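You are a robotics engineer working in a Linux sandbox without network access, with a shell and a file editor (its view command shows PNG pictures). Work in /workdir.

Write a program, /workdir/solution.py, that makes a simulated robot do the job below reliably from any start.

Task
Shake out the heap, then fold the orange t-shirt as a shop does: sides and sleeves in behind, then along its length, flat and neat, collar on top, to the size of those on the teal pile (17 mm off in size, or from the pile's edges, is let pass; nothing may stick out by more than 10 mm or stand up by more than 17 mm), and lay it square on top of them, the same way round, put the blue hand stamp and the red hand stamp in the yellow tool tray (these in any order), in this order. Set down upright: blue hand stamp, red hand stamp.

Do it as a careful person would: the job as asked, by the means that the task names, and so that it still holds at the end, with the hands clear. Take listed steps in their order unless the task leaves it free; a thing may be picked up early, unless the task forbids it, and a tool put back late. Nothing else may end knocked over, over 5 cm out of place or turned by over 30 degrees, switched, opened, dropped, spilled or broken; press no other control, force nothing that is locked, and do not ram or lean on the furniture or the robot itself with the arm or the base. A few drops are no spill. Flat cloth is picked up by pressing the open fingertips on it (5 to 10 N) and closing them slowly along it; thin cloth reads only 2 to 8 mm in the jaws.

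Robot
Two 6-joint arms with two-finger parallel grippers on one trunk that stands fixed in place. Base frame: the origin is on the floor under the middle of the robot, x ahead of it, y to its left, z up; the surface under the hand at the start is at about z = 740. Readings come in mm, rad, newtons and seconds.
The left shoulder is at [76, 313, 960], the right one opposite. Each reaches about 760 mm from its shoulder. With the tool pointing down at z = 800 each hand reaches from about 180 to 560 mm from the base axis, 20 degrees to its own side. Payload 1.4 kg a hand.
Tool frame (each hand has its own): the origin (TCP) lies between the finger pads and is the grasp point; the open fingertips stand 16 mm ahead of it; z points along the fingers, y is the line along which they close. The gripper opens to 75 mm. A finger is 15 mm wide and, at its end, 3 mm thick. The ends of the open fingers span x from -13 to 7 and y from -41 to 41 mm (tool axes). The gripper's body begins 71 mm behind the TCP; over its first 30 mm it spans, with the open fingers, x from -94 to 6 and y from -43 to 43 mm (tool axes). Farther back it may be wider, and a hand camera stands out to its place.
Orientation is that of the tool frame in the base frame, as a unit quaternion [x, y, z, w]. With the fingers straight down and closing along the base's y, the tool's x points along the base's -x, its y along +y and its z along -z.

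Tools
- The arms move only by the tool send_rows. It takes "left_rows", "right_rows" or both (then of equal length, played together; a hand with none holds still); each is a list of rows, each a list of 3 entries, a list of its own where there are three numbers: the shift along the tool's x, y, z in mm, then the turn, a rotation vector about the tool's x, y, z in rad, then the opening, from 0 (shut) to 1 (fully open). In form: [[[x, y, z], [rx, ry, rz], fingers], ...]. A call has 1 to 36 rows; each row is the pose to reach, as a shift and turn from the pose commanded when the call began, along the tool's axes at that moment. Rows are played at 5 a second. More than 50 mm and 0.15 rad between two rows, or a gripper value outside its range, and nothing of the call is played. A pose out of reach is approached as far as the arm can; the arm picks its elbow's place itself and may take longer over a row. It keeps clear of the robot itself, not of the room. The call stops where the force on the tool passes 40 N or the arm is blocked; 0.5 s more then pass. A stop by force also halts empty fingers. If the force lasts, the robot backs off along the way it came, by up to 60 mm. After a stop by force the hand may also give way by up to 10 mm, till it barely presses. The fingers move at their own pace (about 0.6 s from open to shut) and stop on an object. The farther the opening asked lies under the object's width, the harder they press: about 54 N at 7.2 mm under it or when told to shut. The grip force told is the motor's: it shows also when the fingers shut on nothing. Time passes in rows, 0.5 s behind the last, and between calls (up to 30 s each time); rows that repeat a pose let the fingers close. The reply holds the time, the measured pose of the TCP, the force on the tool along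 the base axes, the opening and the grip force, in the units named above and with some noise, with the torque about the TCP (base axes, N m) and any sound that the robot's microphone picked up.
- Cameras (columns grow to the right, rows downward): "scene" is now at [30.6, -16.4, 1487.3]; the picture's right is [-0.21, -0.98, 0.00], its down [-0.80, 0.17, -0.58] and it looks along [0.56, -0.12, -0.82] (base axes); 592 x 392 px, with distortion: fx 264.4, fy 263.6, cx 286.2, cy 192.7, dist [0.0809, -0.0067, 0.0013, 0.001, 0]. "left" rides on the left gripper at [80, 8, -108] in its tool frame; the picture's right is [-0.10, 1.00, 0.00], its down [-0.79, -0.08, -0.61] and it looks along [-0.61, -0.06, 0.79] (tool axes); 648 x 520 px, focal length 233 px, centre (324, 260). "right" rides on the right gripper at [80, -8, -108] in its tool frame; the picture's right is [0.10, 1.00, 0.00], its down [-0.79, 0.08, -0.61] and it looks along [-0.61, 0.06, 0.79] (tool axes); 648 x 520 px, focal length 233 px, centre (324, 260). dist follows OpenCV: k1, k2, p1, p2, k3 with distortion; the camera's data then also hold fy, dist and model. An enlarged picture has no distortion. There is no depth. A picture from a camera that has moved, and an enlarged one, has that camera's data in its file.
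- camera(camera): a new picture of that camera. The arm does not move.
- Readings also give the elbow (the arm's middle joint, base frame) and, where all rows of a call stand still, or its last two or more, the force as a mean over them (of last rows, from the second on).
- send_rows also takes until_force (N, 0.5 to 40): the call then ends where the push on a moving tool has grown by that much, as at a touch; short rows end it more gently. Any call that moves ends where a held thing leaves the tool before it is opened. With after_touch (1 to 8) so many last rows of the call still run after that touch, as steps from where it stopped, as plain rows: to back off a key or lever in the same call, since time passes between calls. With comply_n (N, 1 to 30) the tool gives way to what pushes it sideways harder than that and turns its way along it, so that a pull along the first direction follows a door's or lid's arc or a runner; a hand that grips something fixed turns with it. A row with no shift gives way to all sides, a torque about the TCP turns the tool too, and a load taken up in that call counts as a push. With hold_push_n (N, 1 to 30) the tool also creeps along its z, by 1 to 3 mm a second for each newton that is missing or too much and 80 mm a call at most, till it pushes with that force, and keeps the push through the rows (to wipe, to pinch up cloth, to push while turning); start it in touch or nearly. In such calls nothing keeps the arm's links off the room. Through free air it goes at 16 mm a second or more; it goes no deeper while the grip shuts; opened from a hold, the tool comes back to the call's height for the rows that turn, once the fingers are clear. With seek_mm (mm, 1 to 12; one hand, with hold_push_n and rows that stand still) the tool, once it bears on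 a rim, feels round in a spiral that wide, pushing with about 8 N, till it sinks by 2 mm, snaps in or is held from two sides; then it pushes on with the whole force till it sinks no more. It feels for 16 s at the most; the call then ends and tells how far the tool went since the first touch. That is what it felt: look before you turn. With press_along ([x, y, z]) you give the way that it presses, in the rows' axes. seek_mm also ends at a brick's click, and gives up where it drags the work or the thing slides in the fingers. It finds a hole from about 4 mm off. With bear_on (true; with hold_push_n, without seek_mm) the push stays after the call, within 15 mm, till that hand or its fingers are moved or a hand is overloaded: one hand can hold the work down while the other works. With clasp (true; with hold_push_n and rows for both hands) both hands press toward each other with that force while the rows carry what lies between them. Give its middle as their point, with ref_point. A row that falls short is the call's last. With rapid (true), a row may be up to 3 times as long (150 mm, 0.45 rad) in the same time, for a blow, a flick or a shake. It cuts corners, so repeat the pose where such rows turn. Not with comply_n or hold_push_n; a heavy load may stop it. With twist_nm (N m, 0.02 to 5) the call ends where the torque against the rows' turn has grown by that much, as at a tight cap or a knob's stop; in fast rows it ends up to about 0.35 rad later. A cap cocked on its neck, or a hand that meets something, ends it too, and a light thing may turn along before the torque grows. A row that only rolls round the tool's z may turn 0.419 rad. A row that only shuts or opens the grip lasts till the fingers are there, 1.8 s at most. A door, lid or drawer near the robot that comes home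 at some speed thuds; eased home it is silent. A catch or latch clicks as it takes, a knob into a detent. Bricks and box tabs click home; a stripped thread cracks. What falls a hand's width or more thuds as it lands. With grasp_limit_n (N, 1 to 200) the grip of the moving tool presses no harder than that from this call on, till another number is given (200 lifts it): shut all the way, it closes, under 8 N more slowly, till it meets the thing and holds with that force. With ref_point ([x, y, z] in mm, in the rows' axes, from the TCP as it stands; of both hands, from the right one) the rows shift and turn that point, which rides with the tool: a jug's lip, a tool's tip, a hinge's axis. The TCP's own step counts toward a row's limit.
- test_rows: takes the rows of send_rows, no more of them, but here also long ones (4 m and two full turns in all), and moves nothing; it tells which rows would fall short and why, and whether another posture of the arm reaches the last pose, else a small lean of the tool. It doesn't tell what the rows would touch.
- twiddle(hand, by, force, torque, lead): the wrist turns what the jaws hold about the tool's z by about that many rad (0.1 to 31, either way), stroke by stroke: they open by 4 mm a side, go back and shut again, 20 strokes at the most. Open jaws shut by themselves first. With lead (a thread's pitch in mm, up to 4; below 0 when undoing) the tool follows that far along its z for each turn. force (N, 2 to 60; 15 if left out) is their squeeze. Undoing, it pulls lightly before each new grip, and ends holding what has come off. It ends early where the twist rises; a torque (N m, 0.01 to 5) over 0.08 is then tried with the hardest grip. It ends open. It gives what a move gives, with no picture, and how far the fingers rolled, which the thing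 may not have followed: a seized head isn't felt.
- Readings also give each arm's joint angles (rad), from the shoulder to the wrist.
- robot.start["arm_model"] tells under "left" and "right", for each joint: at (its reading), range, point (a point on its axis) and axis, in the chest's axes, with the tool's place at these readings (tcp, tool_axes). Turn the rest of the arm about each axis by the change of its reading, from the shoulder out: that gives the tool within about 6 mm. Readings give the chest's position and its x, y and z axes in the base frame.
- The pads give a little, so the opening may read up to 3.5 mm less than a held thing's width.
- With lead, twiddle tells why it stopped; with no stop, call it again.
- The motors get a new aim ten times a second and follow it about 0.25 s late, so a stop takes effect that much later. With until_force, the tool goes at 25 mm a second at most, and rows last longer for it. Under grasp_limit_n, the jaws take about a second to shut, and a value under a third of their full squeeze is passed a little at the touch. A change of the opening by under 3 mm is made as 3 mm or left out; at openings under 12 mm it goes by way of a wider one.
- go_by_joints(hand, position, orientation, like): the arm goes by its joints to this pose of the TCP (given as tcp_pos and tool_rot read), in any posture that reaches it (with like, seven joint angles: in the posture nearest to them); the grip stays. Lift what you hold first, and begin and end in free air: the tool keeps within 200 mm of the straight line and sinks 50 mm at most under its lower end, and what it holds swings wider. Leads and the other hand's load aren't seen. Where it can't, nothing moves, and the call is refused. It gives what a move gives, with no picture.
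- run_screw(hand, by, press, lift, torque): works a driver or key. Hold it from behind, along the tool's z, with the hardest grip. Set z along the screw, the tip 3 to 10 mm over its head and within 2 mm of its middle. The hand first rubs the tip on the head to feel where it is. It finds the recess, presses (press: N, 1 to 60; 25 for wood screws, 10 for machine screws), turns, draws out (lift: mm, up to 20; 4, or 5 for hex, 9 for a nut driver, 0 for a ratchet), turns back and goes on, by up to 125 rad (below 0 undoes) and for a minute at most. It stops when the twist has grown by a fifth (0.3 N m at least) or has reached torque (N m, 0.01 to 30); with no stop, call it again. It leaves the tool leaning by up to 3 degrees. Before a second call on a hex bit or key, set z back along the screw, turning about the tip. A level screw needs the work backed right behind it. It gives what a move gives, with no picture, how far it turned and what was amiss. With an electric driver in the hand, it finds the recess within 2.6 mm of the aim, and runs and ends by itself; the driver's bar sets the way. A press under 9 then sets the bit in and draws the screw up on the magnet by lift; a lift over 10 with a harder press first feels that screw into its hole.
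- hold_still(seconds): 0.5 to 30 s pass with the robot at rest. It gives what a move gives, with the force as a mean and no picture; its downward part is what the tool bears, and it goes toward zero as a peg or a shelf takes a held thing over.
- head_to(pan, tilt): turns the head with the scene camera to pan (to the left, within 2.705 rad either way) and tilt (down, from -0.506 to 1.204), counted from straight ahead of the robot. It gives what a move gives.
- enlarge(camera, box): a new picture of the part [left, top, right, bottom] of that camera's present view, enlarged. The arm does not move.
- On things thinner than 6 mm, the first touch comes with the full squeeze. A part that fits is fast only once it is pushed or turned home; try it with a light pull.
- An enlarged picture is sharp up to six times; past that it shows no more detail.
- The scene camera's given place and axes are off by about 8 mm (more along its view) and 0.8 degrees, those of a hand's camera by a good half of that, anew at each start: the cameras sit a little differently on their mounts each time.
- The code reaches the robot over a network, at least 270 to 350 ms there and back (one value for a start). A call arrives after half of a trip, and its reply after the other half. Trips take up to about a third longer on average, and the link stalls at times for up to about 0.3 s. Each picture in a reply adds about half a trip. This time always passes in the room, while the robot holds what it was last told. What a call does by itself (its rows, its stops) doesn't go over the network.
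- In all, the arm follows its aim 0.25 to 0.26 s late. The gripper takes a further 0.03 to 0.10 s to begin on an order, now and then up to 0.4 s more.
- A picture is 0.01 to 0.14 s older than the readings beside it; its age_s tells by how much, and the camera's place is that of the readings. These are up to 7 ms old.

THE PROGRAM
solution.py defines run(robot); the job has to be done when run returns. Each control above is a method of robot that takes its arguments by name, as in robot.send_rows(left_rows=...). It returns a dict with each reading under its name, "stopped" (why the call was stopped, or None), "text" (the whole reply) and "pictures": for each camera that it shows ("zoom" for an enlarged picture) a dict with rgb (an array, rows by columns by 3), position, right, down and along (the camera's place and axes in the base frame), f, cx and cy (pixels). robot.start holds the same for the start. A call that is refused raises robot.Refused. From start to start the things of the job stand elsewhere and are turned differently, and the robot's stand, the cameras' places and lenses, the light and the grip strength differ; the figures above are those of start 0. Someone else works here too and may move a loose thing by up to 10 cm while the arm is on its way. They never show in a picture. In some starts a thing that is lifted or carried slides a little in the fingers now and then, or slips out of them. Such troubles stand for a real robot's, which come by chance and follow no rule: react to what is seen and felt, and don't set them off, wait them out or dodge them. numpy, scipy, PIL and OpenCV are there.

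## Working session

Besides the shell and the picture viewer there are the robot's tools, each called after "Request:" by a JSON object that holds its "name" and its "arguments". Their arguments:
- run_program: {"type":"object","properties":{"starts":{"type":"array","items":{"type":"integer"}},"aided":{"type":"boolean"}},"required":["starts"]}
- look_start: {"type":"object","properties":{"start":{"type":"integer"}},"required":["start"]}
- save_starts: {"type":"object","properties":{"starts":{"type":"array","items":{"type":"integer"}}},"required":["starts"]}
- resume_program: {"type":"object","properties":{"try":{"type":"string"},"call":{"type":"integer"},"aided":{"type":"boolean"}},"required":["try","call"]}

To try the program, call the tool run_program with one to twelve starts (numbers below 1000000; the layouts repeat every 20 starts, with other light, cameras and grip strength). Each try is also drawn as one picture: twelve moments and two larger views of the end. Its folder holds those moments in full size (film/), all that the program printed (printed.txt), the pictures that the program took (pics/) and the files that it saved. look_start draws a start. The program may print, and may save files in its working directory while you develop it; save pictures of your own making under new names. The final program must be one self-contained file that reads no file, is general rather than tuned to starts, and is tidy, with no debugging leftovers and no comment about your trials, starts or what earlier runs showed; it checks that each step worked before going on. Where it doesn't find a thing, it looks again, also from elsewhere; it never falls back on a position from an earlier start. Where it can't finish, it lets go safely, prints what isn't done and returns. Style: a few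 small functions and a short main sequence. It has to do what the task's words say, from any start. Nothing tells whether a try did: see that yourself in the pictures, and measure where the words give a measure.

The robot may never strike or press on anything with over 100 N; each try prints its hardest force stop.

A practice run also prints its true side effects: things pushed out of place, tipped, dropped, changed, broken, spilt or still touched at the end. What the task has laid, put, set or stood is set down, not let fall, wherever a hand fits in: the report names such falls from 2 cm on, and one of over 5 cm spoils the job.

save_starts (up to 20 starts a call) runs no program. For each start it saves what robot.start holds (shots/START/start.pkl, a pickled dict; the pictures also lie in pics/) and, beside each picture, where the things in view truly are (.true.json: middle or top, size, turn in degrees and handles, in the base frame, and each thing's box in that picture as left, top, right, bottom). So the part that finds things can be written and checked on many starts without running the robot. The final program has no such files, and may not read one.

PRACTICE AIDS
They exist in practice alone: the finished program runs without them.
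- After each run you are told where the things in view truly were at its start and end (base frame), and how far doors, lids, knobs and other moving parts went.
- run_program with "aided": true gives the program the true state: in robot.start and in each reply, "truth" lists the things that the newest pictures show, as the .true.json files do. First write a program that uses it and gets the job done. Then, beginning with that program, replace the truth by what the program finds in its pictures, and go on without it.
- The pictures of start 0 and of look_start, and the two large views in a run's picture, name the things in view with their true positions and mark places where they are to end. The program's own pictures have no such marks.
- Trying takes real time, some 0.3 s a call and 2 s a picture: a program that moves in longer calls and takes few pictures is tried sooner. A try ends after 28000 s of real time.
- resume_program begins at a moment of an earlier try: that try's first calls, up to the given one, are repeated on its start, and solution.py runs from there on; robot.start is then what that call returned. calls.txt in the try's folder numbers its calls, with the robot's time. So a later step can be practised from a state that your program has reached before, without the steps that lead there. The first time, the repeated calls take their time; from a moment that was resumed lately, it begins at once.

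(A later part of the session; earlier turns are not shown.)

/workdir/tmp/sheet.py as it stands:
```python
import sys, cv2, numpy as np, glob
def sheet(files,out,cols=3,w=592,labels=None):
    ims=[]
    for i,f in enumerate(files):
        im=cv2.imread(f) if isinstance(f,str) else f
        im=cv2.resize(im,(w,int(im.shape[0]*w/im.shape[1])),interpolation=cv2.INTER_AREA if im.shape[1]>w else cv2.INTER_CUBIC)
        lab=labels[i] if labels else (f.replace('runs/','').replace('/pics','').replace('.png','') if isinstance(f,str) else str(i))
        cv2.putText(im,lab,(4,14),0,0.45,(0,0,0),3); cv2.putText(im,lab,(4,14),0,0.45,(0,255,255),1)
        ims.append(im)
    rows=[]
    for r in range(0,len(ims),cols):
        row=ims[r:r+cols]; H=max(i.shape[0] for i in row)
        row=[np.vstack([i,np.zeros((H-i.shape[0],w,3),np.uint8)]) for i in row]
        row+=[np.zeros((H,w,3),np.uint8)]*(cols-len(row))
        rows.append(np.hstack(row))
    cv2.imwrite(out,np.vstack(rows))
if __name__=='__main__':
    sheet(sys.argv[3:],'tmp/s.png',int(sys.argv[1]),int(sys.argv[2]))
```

```bash
cd /workdir; cut -c1-200 runs/037_start0/log.txt; grep -h tips runs/037_*/log.txt; python3 tmp/sheet.py 6 310 $(for r in $(ls -d runs/037_*|sort -V); do ls $r/*heap*.png; done)
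```

```text
[1|1] head_to real 1s t=1.3 
[2|2] send_rows real 2s t=4.6 
        l goal [440.  30. 950.] z [ 0.1 -0.1 -1. ] err [-3.2  2.1  6.4] F [-2.7  2.6 -1.6] gap 75.0
        r goal [ 440. -200.  950.] z [ 0.  0. -1.] err [-0.2  1.3  1.1] F [-3.1 -0.8 -1.9] gap 75.0
      tips left [([-0.4, -2.6,  0.1]), ([-0.3, -3.4,  0.4])] [-0.  0.]
      tips right [([-3.6,  3.4, -2.6]), ([-3.4,  0.4, -2.7])] [-0.  0.]
[5|3] send_rows real 3s t=9.0 
        l goal [250. 520. 965.] z [ 0.2  0.2 -1. ] err [-3.6 -4.  -0.5] F [ 0.1 -1.4  0.6] gap 75.0
        r goal [ 305. -400.  965.] z [ 0.3 -0.1 -1. ] err [-1.3  0.4 -1.4] F [ 2.  -0.2  0.2] gap 75.0
[11|4] send_rows real 2s t=15.2 
        r goal [ 330. -230.  940.] z [ 0.  0. -1.] err [ 0.5 -0.8 -1.2] F [-1.4 -0.6 -0.3] gap 75.0
[13|5] send_rows real 2s t=18.8 
        r goal [ 400. -250.  940.] z [-0.1  0.  -1. ] err [-0.8 -0.9  1.7] F [-1.9 -0.4 -0.5] gap 75.0
[15|6] send_rows real 1s t=21.2 
        r goal [ 305. -400.  965.] z [ 0.3 -0.1 -1. ] err [ 0.7 -1.2  1.4] F [ 1.8 -0.9  1.4] gap 75.0
[16|7] send_rows real 1s t=22.5 
        r goal [ 305. -400.  965.] z [ 0.3 -0.1 -1. ] err [ 0.5 -1.3  1.3] F [ 1.3 -0.4  1. ] gap 75.0
[17|8] send_rows real 2s t=26.1 
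        r goal [ 540. -120.  755.] z [ 0.1  0.  -1. ] err [ 0.2 -1.8  8.4] F [-1.2  0.4  0.5] gap 36.0
[18|9] send_rows push real 2s t=28.8 
        r goal [ 540. -120.  755.] z [ 0.1  0.  -1. ] err [  3.3  -0.7 -13.1] F [-0.7 -0.3  1.9] gap 36.0
[20|10] send_rows push real 1s t=31.6 
        r goal [ 540. -120.  742.] z [ 0.1  0.  -1. ] err [ 3.5 -2.5 -0.8] F [-2.9 -1.4  2.8] gap 0.0
[21|11] send_rows real 1s t=33.2 
        r goal [ 540. -120.  891.] z [ 0.2  0.1 -1. ] err [  1.7  -1.9 -16.7] F [ 2.  -0.1 -0.4] gap 0.0
[22|12] send_rows real 2s t=36.0 
        r goal [ 305. -400.  965.] z [ 0.3 -0.1 -1. ] err [  3.9  -3.1 -14.7] F [ 0.2 -0.2  0. ] gap 74.6
[23|13] send_rows real 1s t=37.2 
        r goal [ 305. -400.  965.] z [ 0.3 -0.1 -1. ] err [  3.9  -3.2 -14.8] F [ 0.9 -0.1  0.3] gap 74.6
[24|14] send_rows real 2s t=40.9 
        r goal [ 540. -120.  755.] z [ 0.1  0.  -1. ] err [-0.4 -3.2 -7.7] F [-2.7 -1.2  0.3] gap 35.6
[25|15] send_rows push real 1s t=43.6 
        r goal [ 540. -120.  755.] z [ 0.1  0.  -1. ] err [ -1.3  -3.1 -13.4] F [-1.3 -0.6  3.1] gap 35.8
[27|16] send_rows push real 1s t=46.6 
        r goal [ 540. -120.  742.] z [ 0.1  0.  -1. ] err [ -0.9 -10.3  -0.5] F [ 0.8 -1.   4.3] gap 0.0
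[28|17] send_rows real 1s t=48.3 
        r goal [ 540. -120.  891.] z [ 0.2  0.1 -1. ] err [  2.8  -2.6 -20.7] F [-0.4 -0.1  0.3] gap 0.0
[29|18] send_rows real 1s t=51.0 
        r goal [ 305. -400.  965.] z [ 0.3 -0.1 -1. ] err [  0.7  -3.  -13.9] F [1.8 0.  0.9] gap 75.0
[30|19] send_rows real 1s t=52.2 
        r goal [ 305. -400.  965.] z [ 0.3 -0.1 -1. ] err [  0.7  -2.9 -14. ] F [ 1.6 -0.2  0.8] gap 75.0
[31|20] go_by_joints real 1s t=53.4 
        r goal [ 305. -400.  965.] z [ 0.3 -0.1 -1. ] err [-1.9 -1.3 -5.6] F [-1.2  1.9 -2.1] gap 75.0
[32|21] send_rows real 2s t=56.8 
        l goal [534. 236. 830.] z [ 0.1 -0.  -1. ] err [0.1 1.4 6.9] F [0.4 0.2 1.2] gap 44.0
[34|22] send_rows real 1s t=58.6 
        l goal [534. 236. 805.] z [ 0. -0. -1.] err [-2.6  1.4  2. ] F [-1.9 -0.4 -0.8] gap 44.0
[36|23] send_rows real 1s t=60.7 
        l goal [601. 341. 850.] z [ 0.3  0.  -0.9] err [ -6.4  -0.5 -13.6] F [1.7 0.5 0.1] gap 44.0
      tips left [([-0.4, -2.6,  0.1]), ([-0.3, -3.4,  0.4])] [-0.  0.]
      tips right [([-3.6,  3.4, -2.6]), ([-3.4,  0.4, -2.7])] [-0.  0.]
      tips left [([ 1.7, -1.1,  2. ]), ([2.1, 3.9, 1.4])] [0. 0.]
      tips right [([1.8, 7.7, 2. ]), ([2.2, 0. , 1.8])] [-0.  0.]
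      tips right [([1.8, 8. , 2.3]), ([2.3, 0.1, 2.2])] [-0.   0.1]
      tips right [([1.7, 7.8, 1.8]), ([2.2, 0.3, 1.6])] [-0.   0.1]
      tips left [([-4.1,  1.2, -4.4]), ([-4.3, -2.4, -3.9])] [-0.  0.]
      tips right [([ 2.3, -0.2,  1.9]), ([2.4, 0.9, 2. ])] [-0.  0.]
      tips left [([-1.5,  4.6, -2.4]), ([-1.7,  0.4, -1.8])] [-0.   0.1]
      tips right [([1.6, 1.3, 1.4]), ([0.9, 0.8, 0.7])] [-0.   0.1]
      tips left [([-3.6, -1.4, -3.5]), ([-3.4, -0.4, -3.5])] [-0.   0.1]
      tips right [([ 4.6, -1.6,  3.5]), ([ 5.7, -1.4,  4.4])] [-0.1  0. ]
      tips left [([-0.3,  7.5, -1.9]), ([ 0.1,  6.5, -1.2])] [-0.1 -0. ]
      tips right [([-2. ,  2.6, -1.4]), ([-1.5,  0.3, -1.1])] [-0. -0.]
      tips left [([ 0.2,  1.3, -0.1]), ([-0.1,  1.3, -0.4])] [-0.1 -0. ]
      tips right [([1.8, 0.6, 1.5]), ([1.6, 0.7, 1.3])] [-0.1 -0. ]
      tips left [([-2.2,  1.6, -2.7]), ([-2.3, -0.1, -2.4])] [-0.  0.]
      tips right [([-1.1,  0.3, -0.9]), ([-0.6,  3.2, -0.3])] [-0.  0.]
```

View /workdir/tmp/s.png

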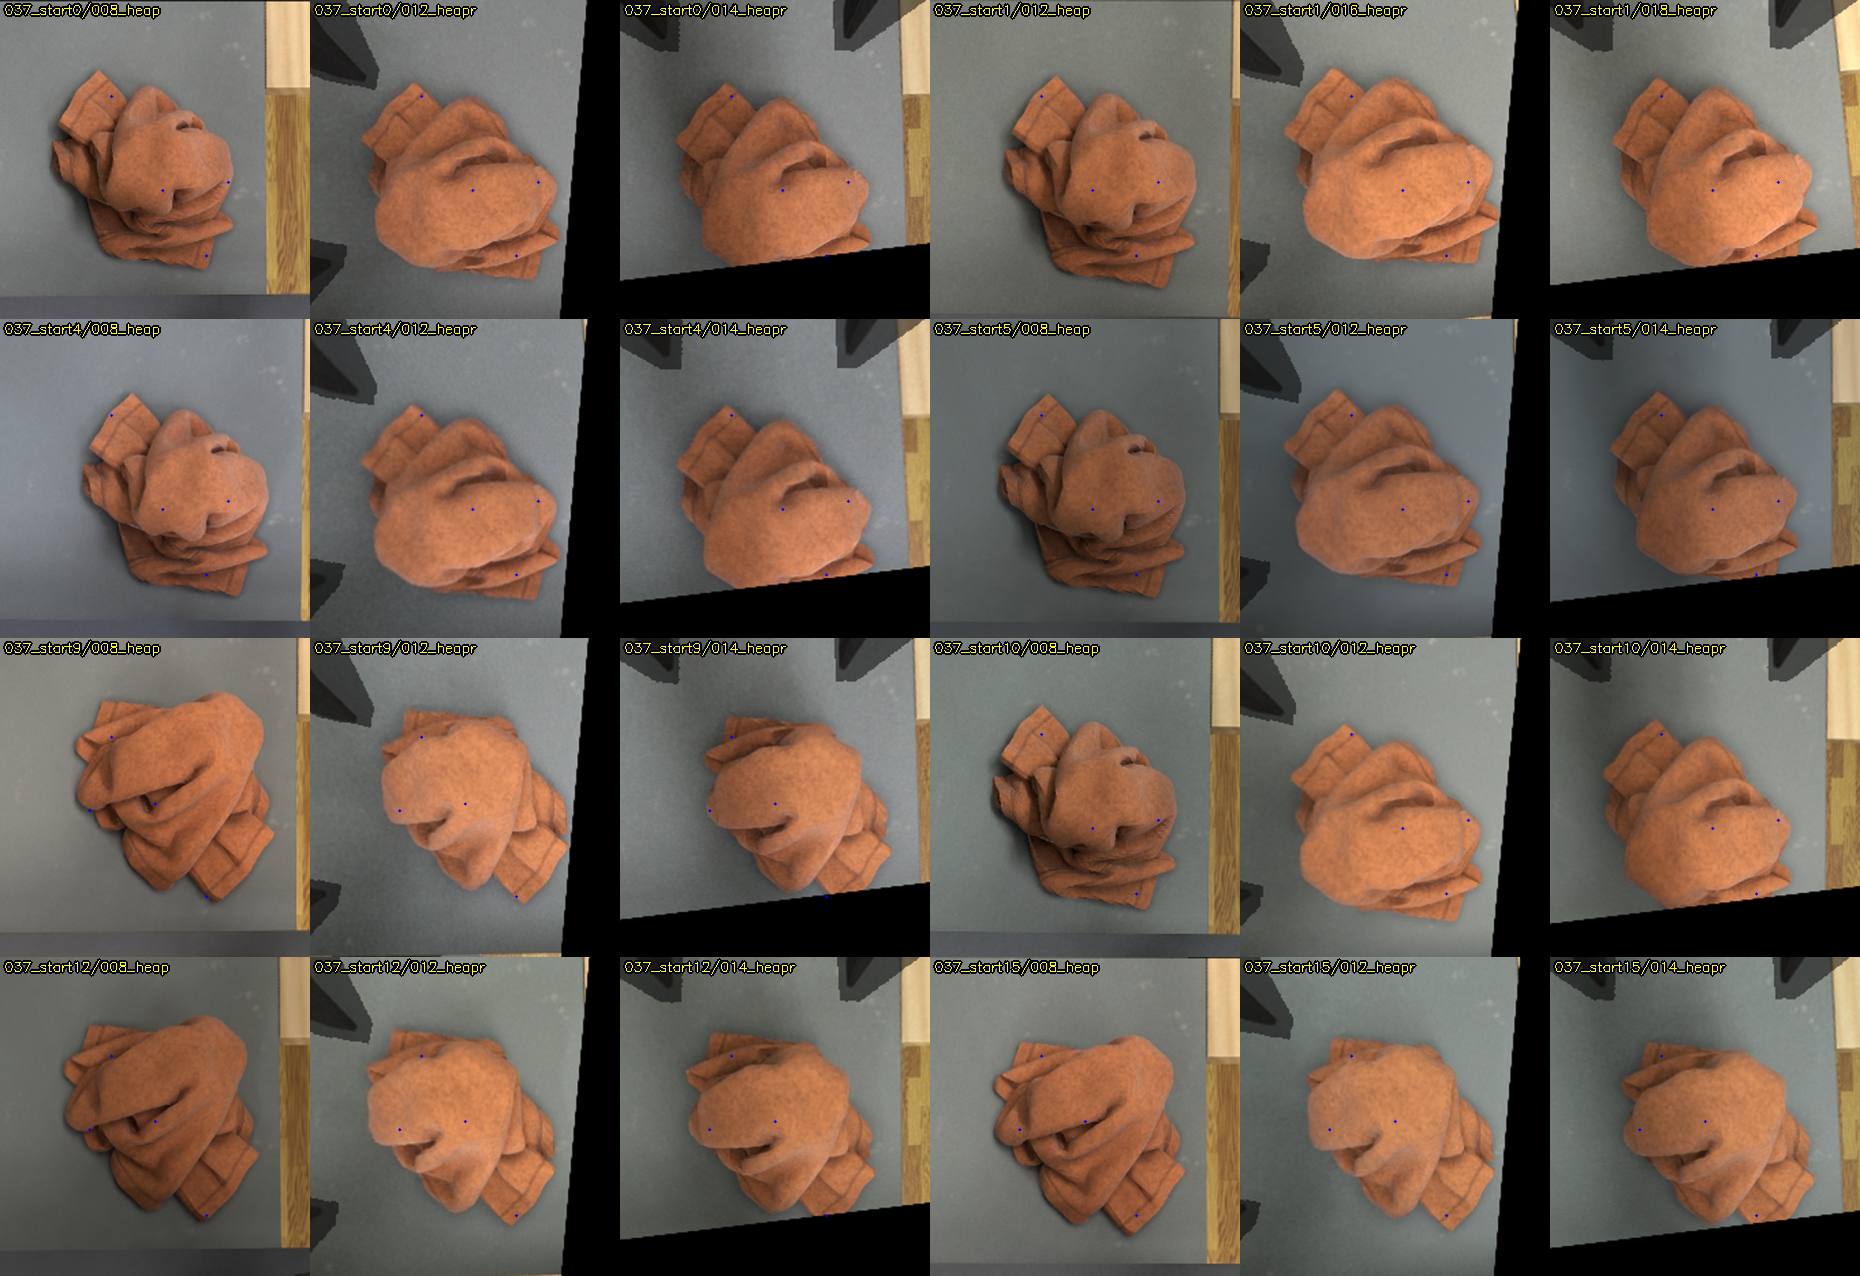

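```bash
cd /workdir; ls runs/037_start4/pics runs/037_start4; python3 tmp/sheet.py 4 470 $(for r in runs/037_start4 runs/037_start5 runs/037_start12; do ls $r/*stock.png; ls $r/pics/*left.png | tail -3; done)
```

```text
runs/037_start4:
008_heap.png
009_stock.png
012_heapr.png
014_heapr.png
calls.txt
film
film.png
log.pkl
log.txt
pics
printed.txt
solution.py

runs/037_start4/pics:
000_left.json
000_left.png
000_right.json
000_right.png
000_scene.json
000_scene.png
003_left.json
003_left.png
004_right.json
004_right.png
007_scene.json
007_scene.png
008_zoom.json
008_zoom.png
009_zoom.json
009_zoom.png
010_zoom.json
010_zoom.png
011_zoom.json
011_zoom.png
014_right.json
014_right.png
016_right.json
016_right.png
023_right.json
023_right.png
032_right.json
032_right.png
041_left.json
041_left.png
043_left.json
043_left.png
045_left.json
045_left.png
```

View /workdir/tmp/s.png

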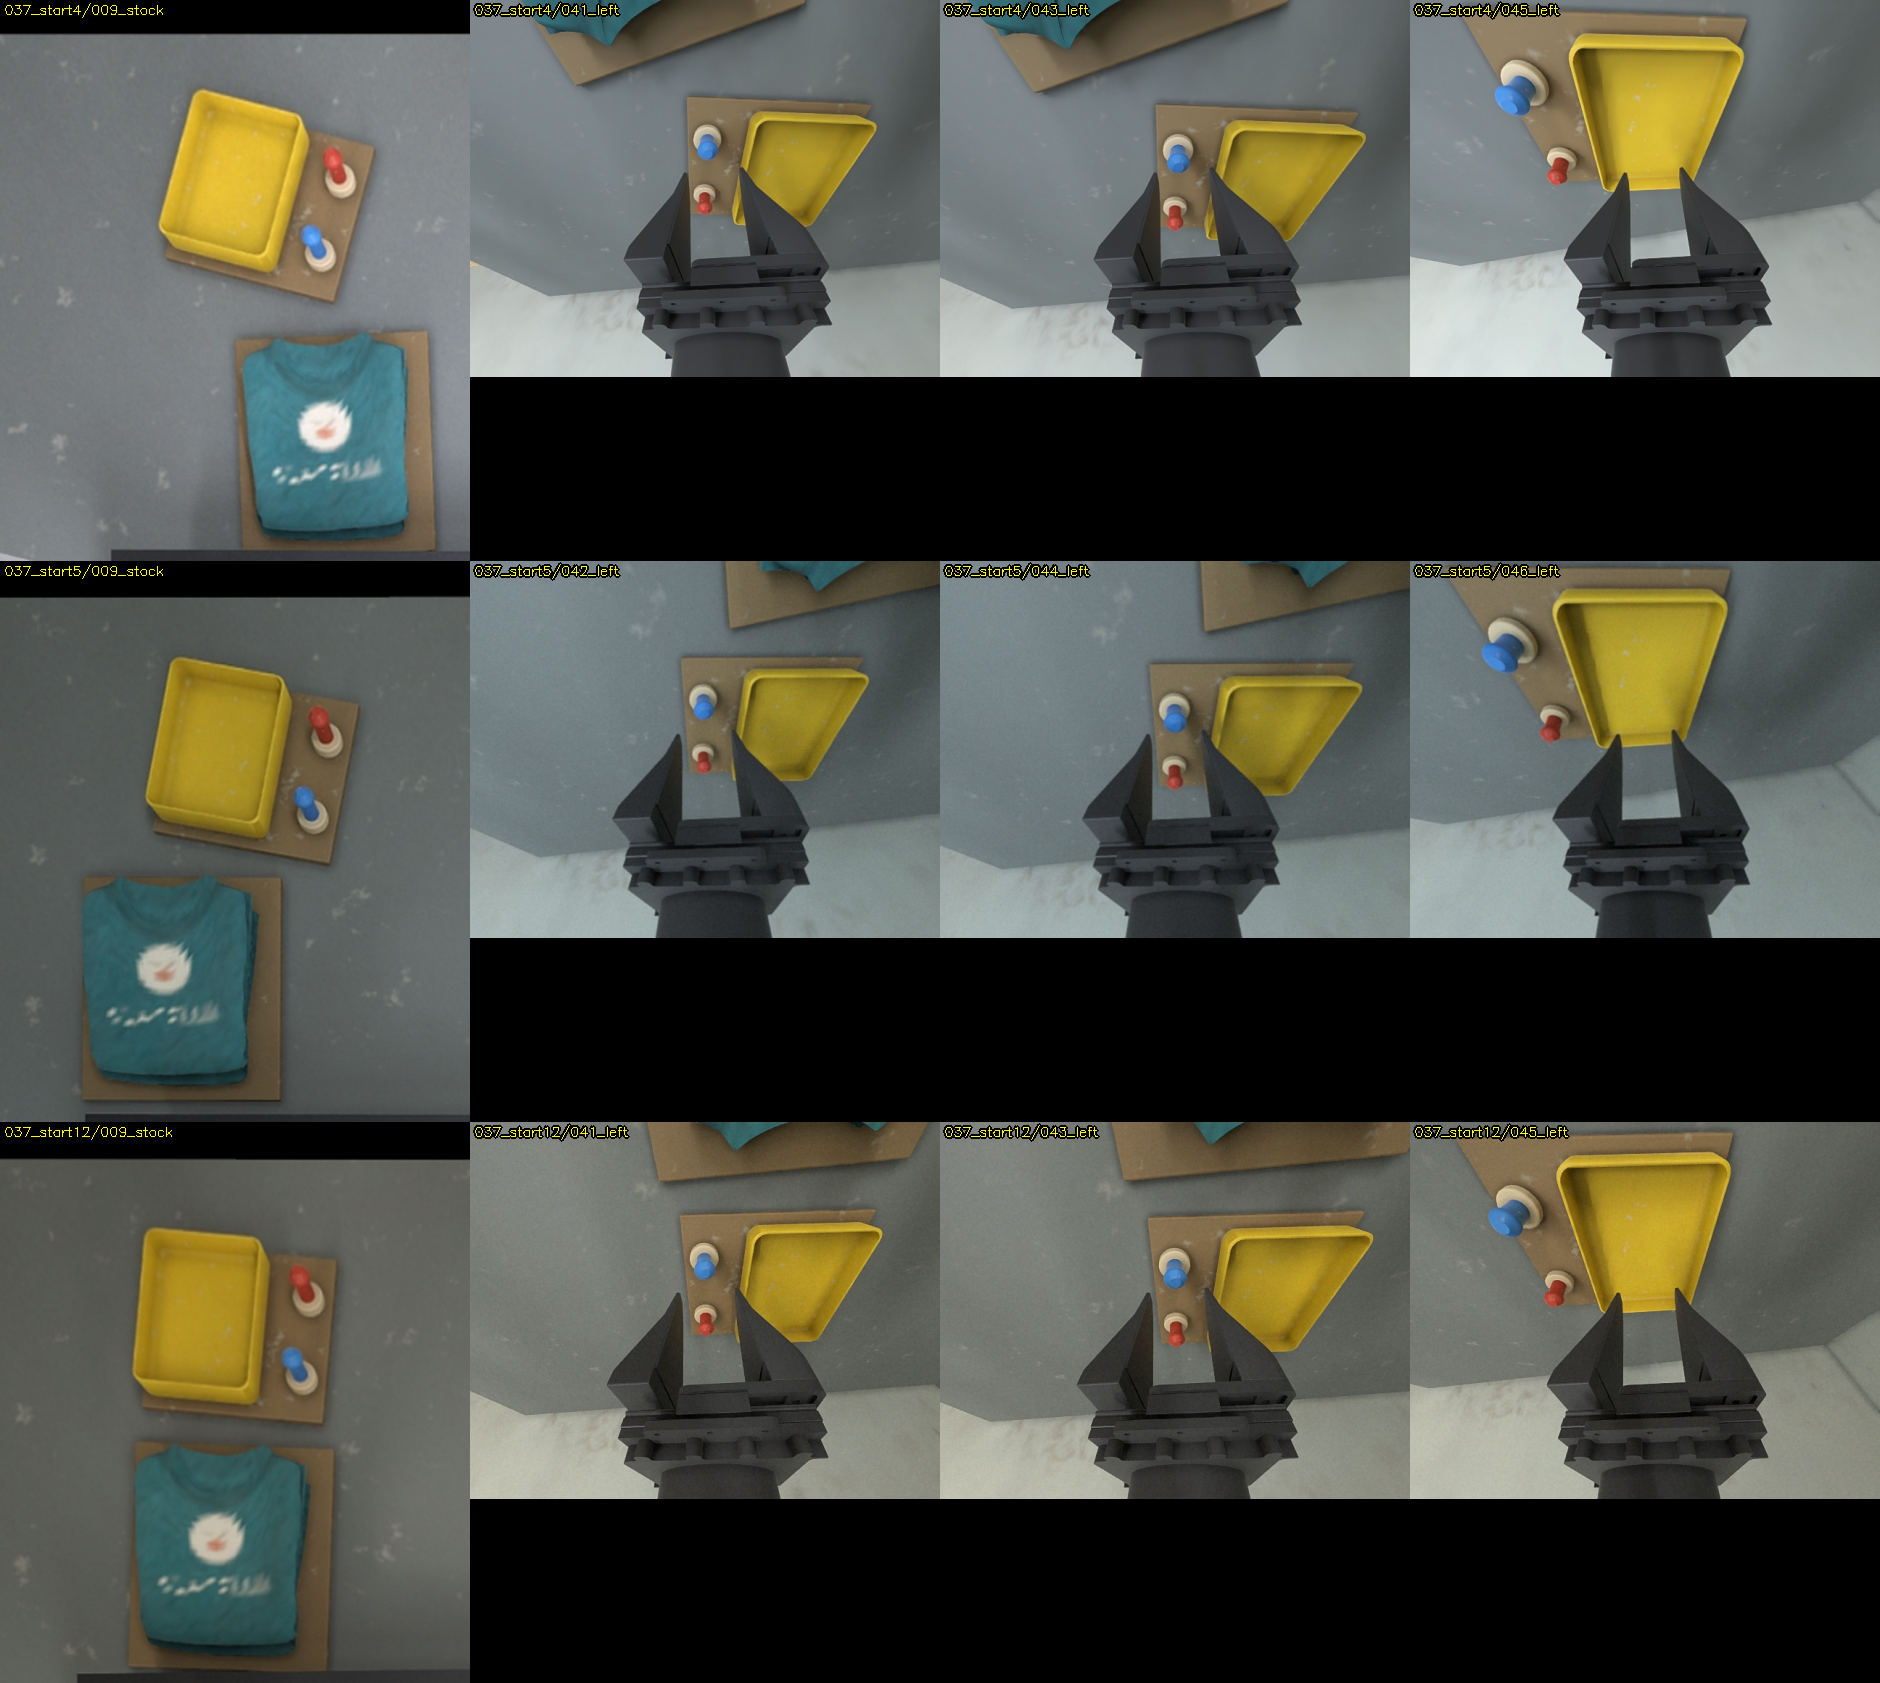

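```bash
cd /workdir; python3 tmp/sheet.py 4 470 $(for i in 1 2 3 9 12 18; do ls runs/013_start$i/pics/*zoom.png | head -1; done; for i in 2 4 5 6 7; do ls runs/011_start$i/pics/*zoom.png | head -1; done) runs/013_start1/film/$(ls runs/013_start1/film | sed -n 4p); grep -h truth runs/013_start{1,18}/log.txt | head; ls runs/013_start1/film
```

```text
   truth [[437, -262, 910], [409, 41, 893], [392, 100, 1177], [406, -264, 1099]] [395.0, -111.0, 1055.0] 0.2 1187.0
   truth [[520, -252, 743], [495, 27, 742], [243, 107, 752], [303, -296, 747]] [313.0, -124.0, 742.0] 0.68 784.0
   truth [[536, -39, 749], [285, -20, 742], [381, 44, 746], [398, -291, 741]] [352.0, -125.0, 742.0] 0.45 786.0
   truth [[314, 80, 1253], [306, -117, 1248], [312, -122, 938], [357, 69, 950]] [334.0, -61.0, 868.0] 0.13 1279.0
   truth [[729, 65, 766], [698, -103, 753], [401, -130, 747], [474, 98, 751]] [337.0, -69.0, 743.0] 0.65 776.0
   truth [[379, 79, 907], [394, -218, 914], [400, -269, 1163], [388, 130, 1139]] [408.0, -72.0, 1046.0] 0.16 1202.0
   truth [[484, 94, 746], [492, -222, 743], [276, -271, 751], [292, 151, 750]] [370.0, -89.0, 746.0] 0.62 790.0
   truth [[329, 112, 1245], [326, -193, 1254], [332, -231, 902], [334, 133, 894]] [324.0, -54.0, 833.0] 0.15 1262.0
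   truth [[708, 120, 749], [709, -193, 750], [384, -275, 742], [367, 194, 743]] [287.0, -46.0, 743.0] 0.98 759.0
00_0s.png
01_9s.png
02_20s.png
03_25s.png
04_31s.png
05_44s.png
06_52s.png
07_64s.png
08_71s.png
09_76s.png
10_93s.png
11_94s.png
```

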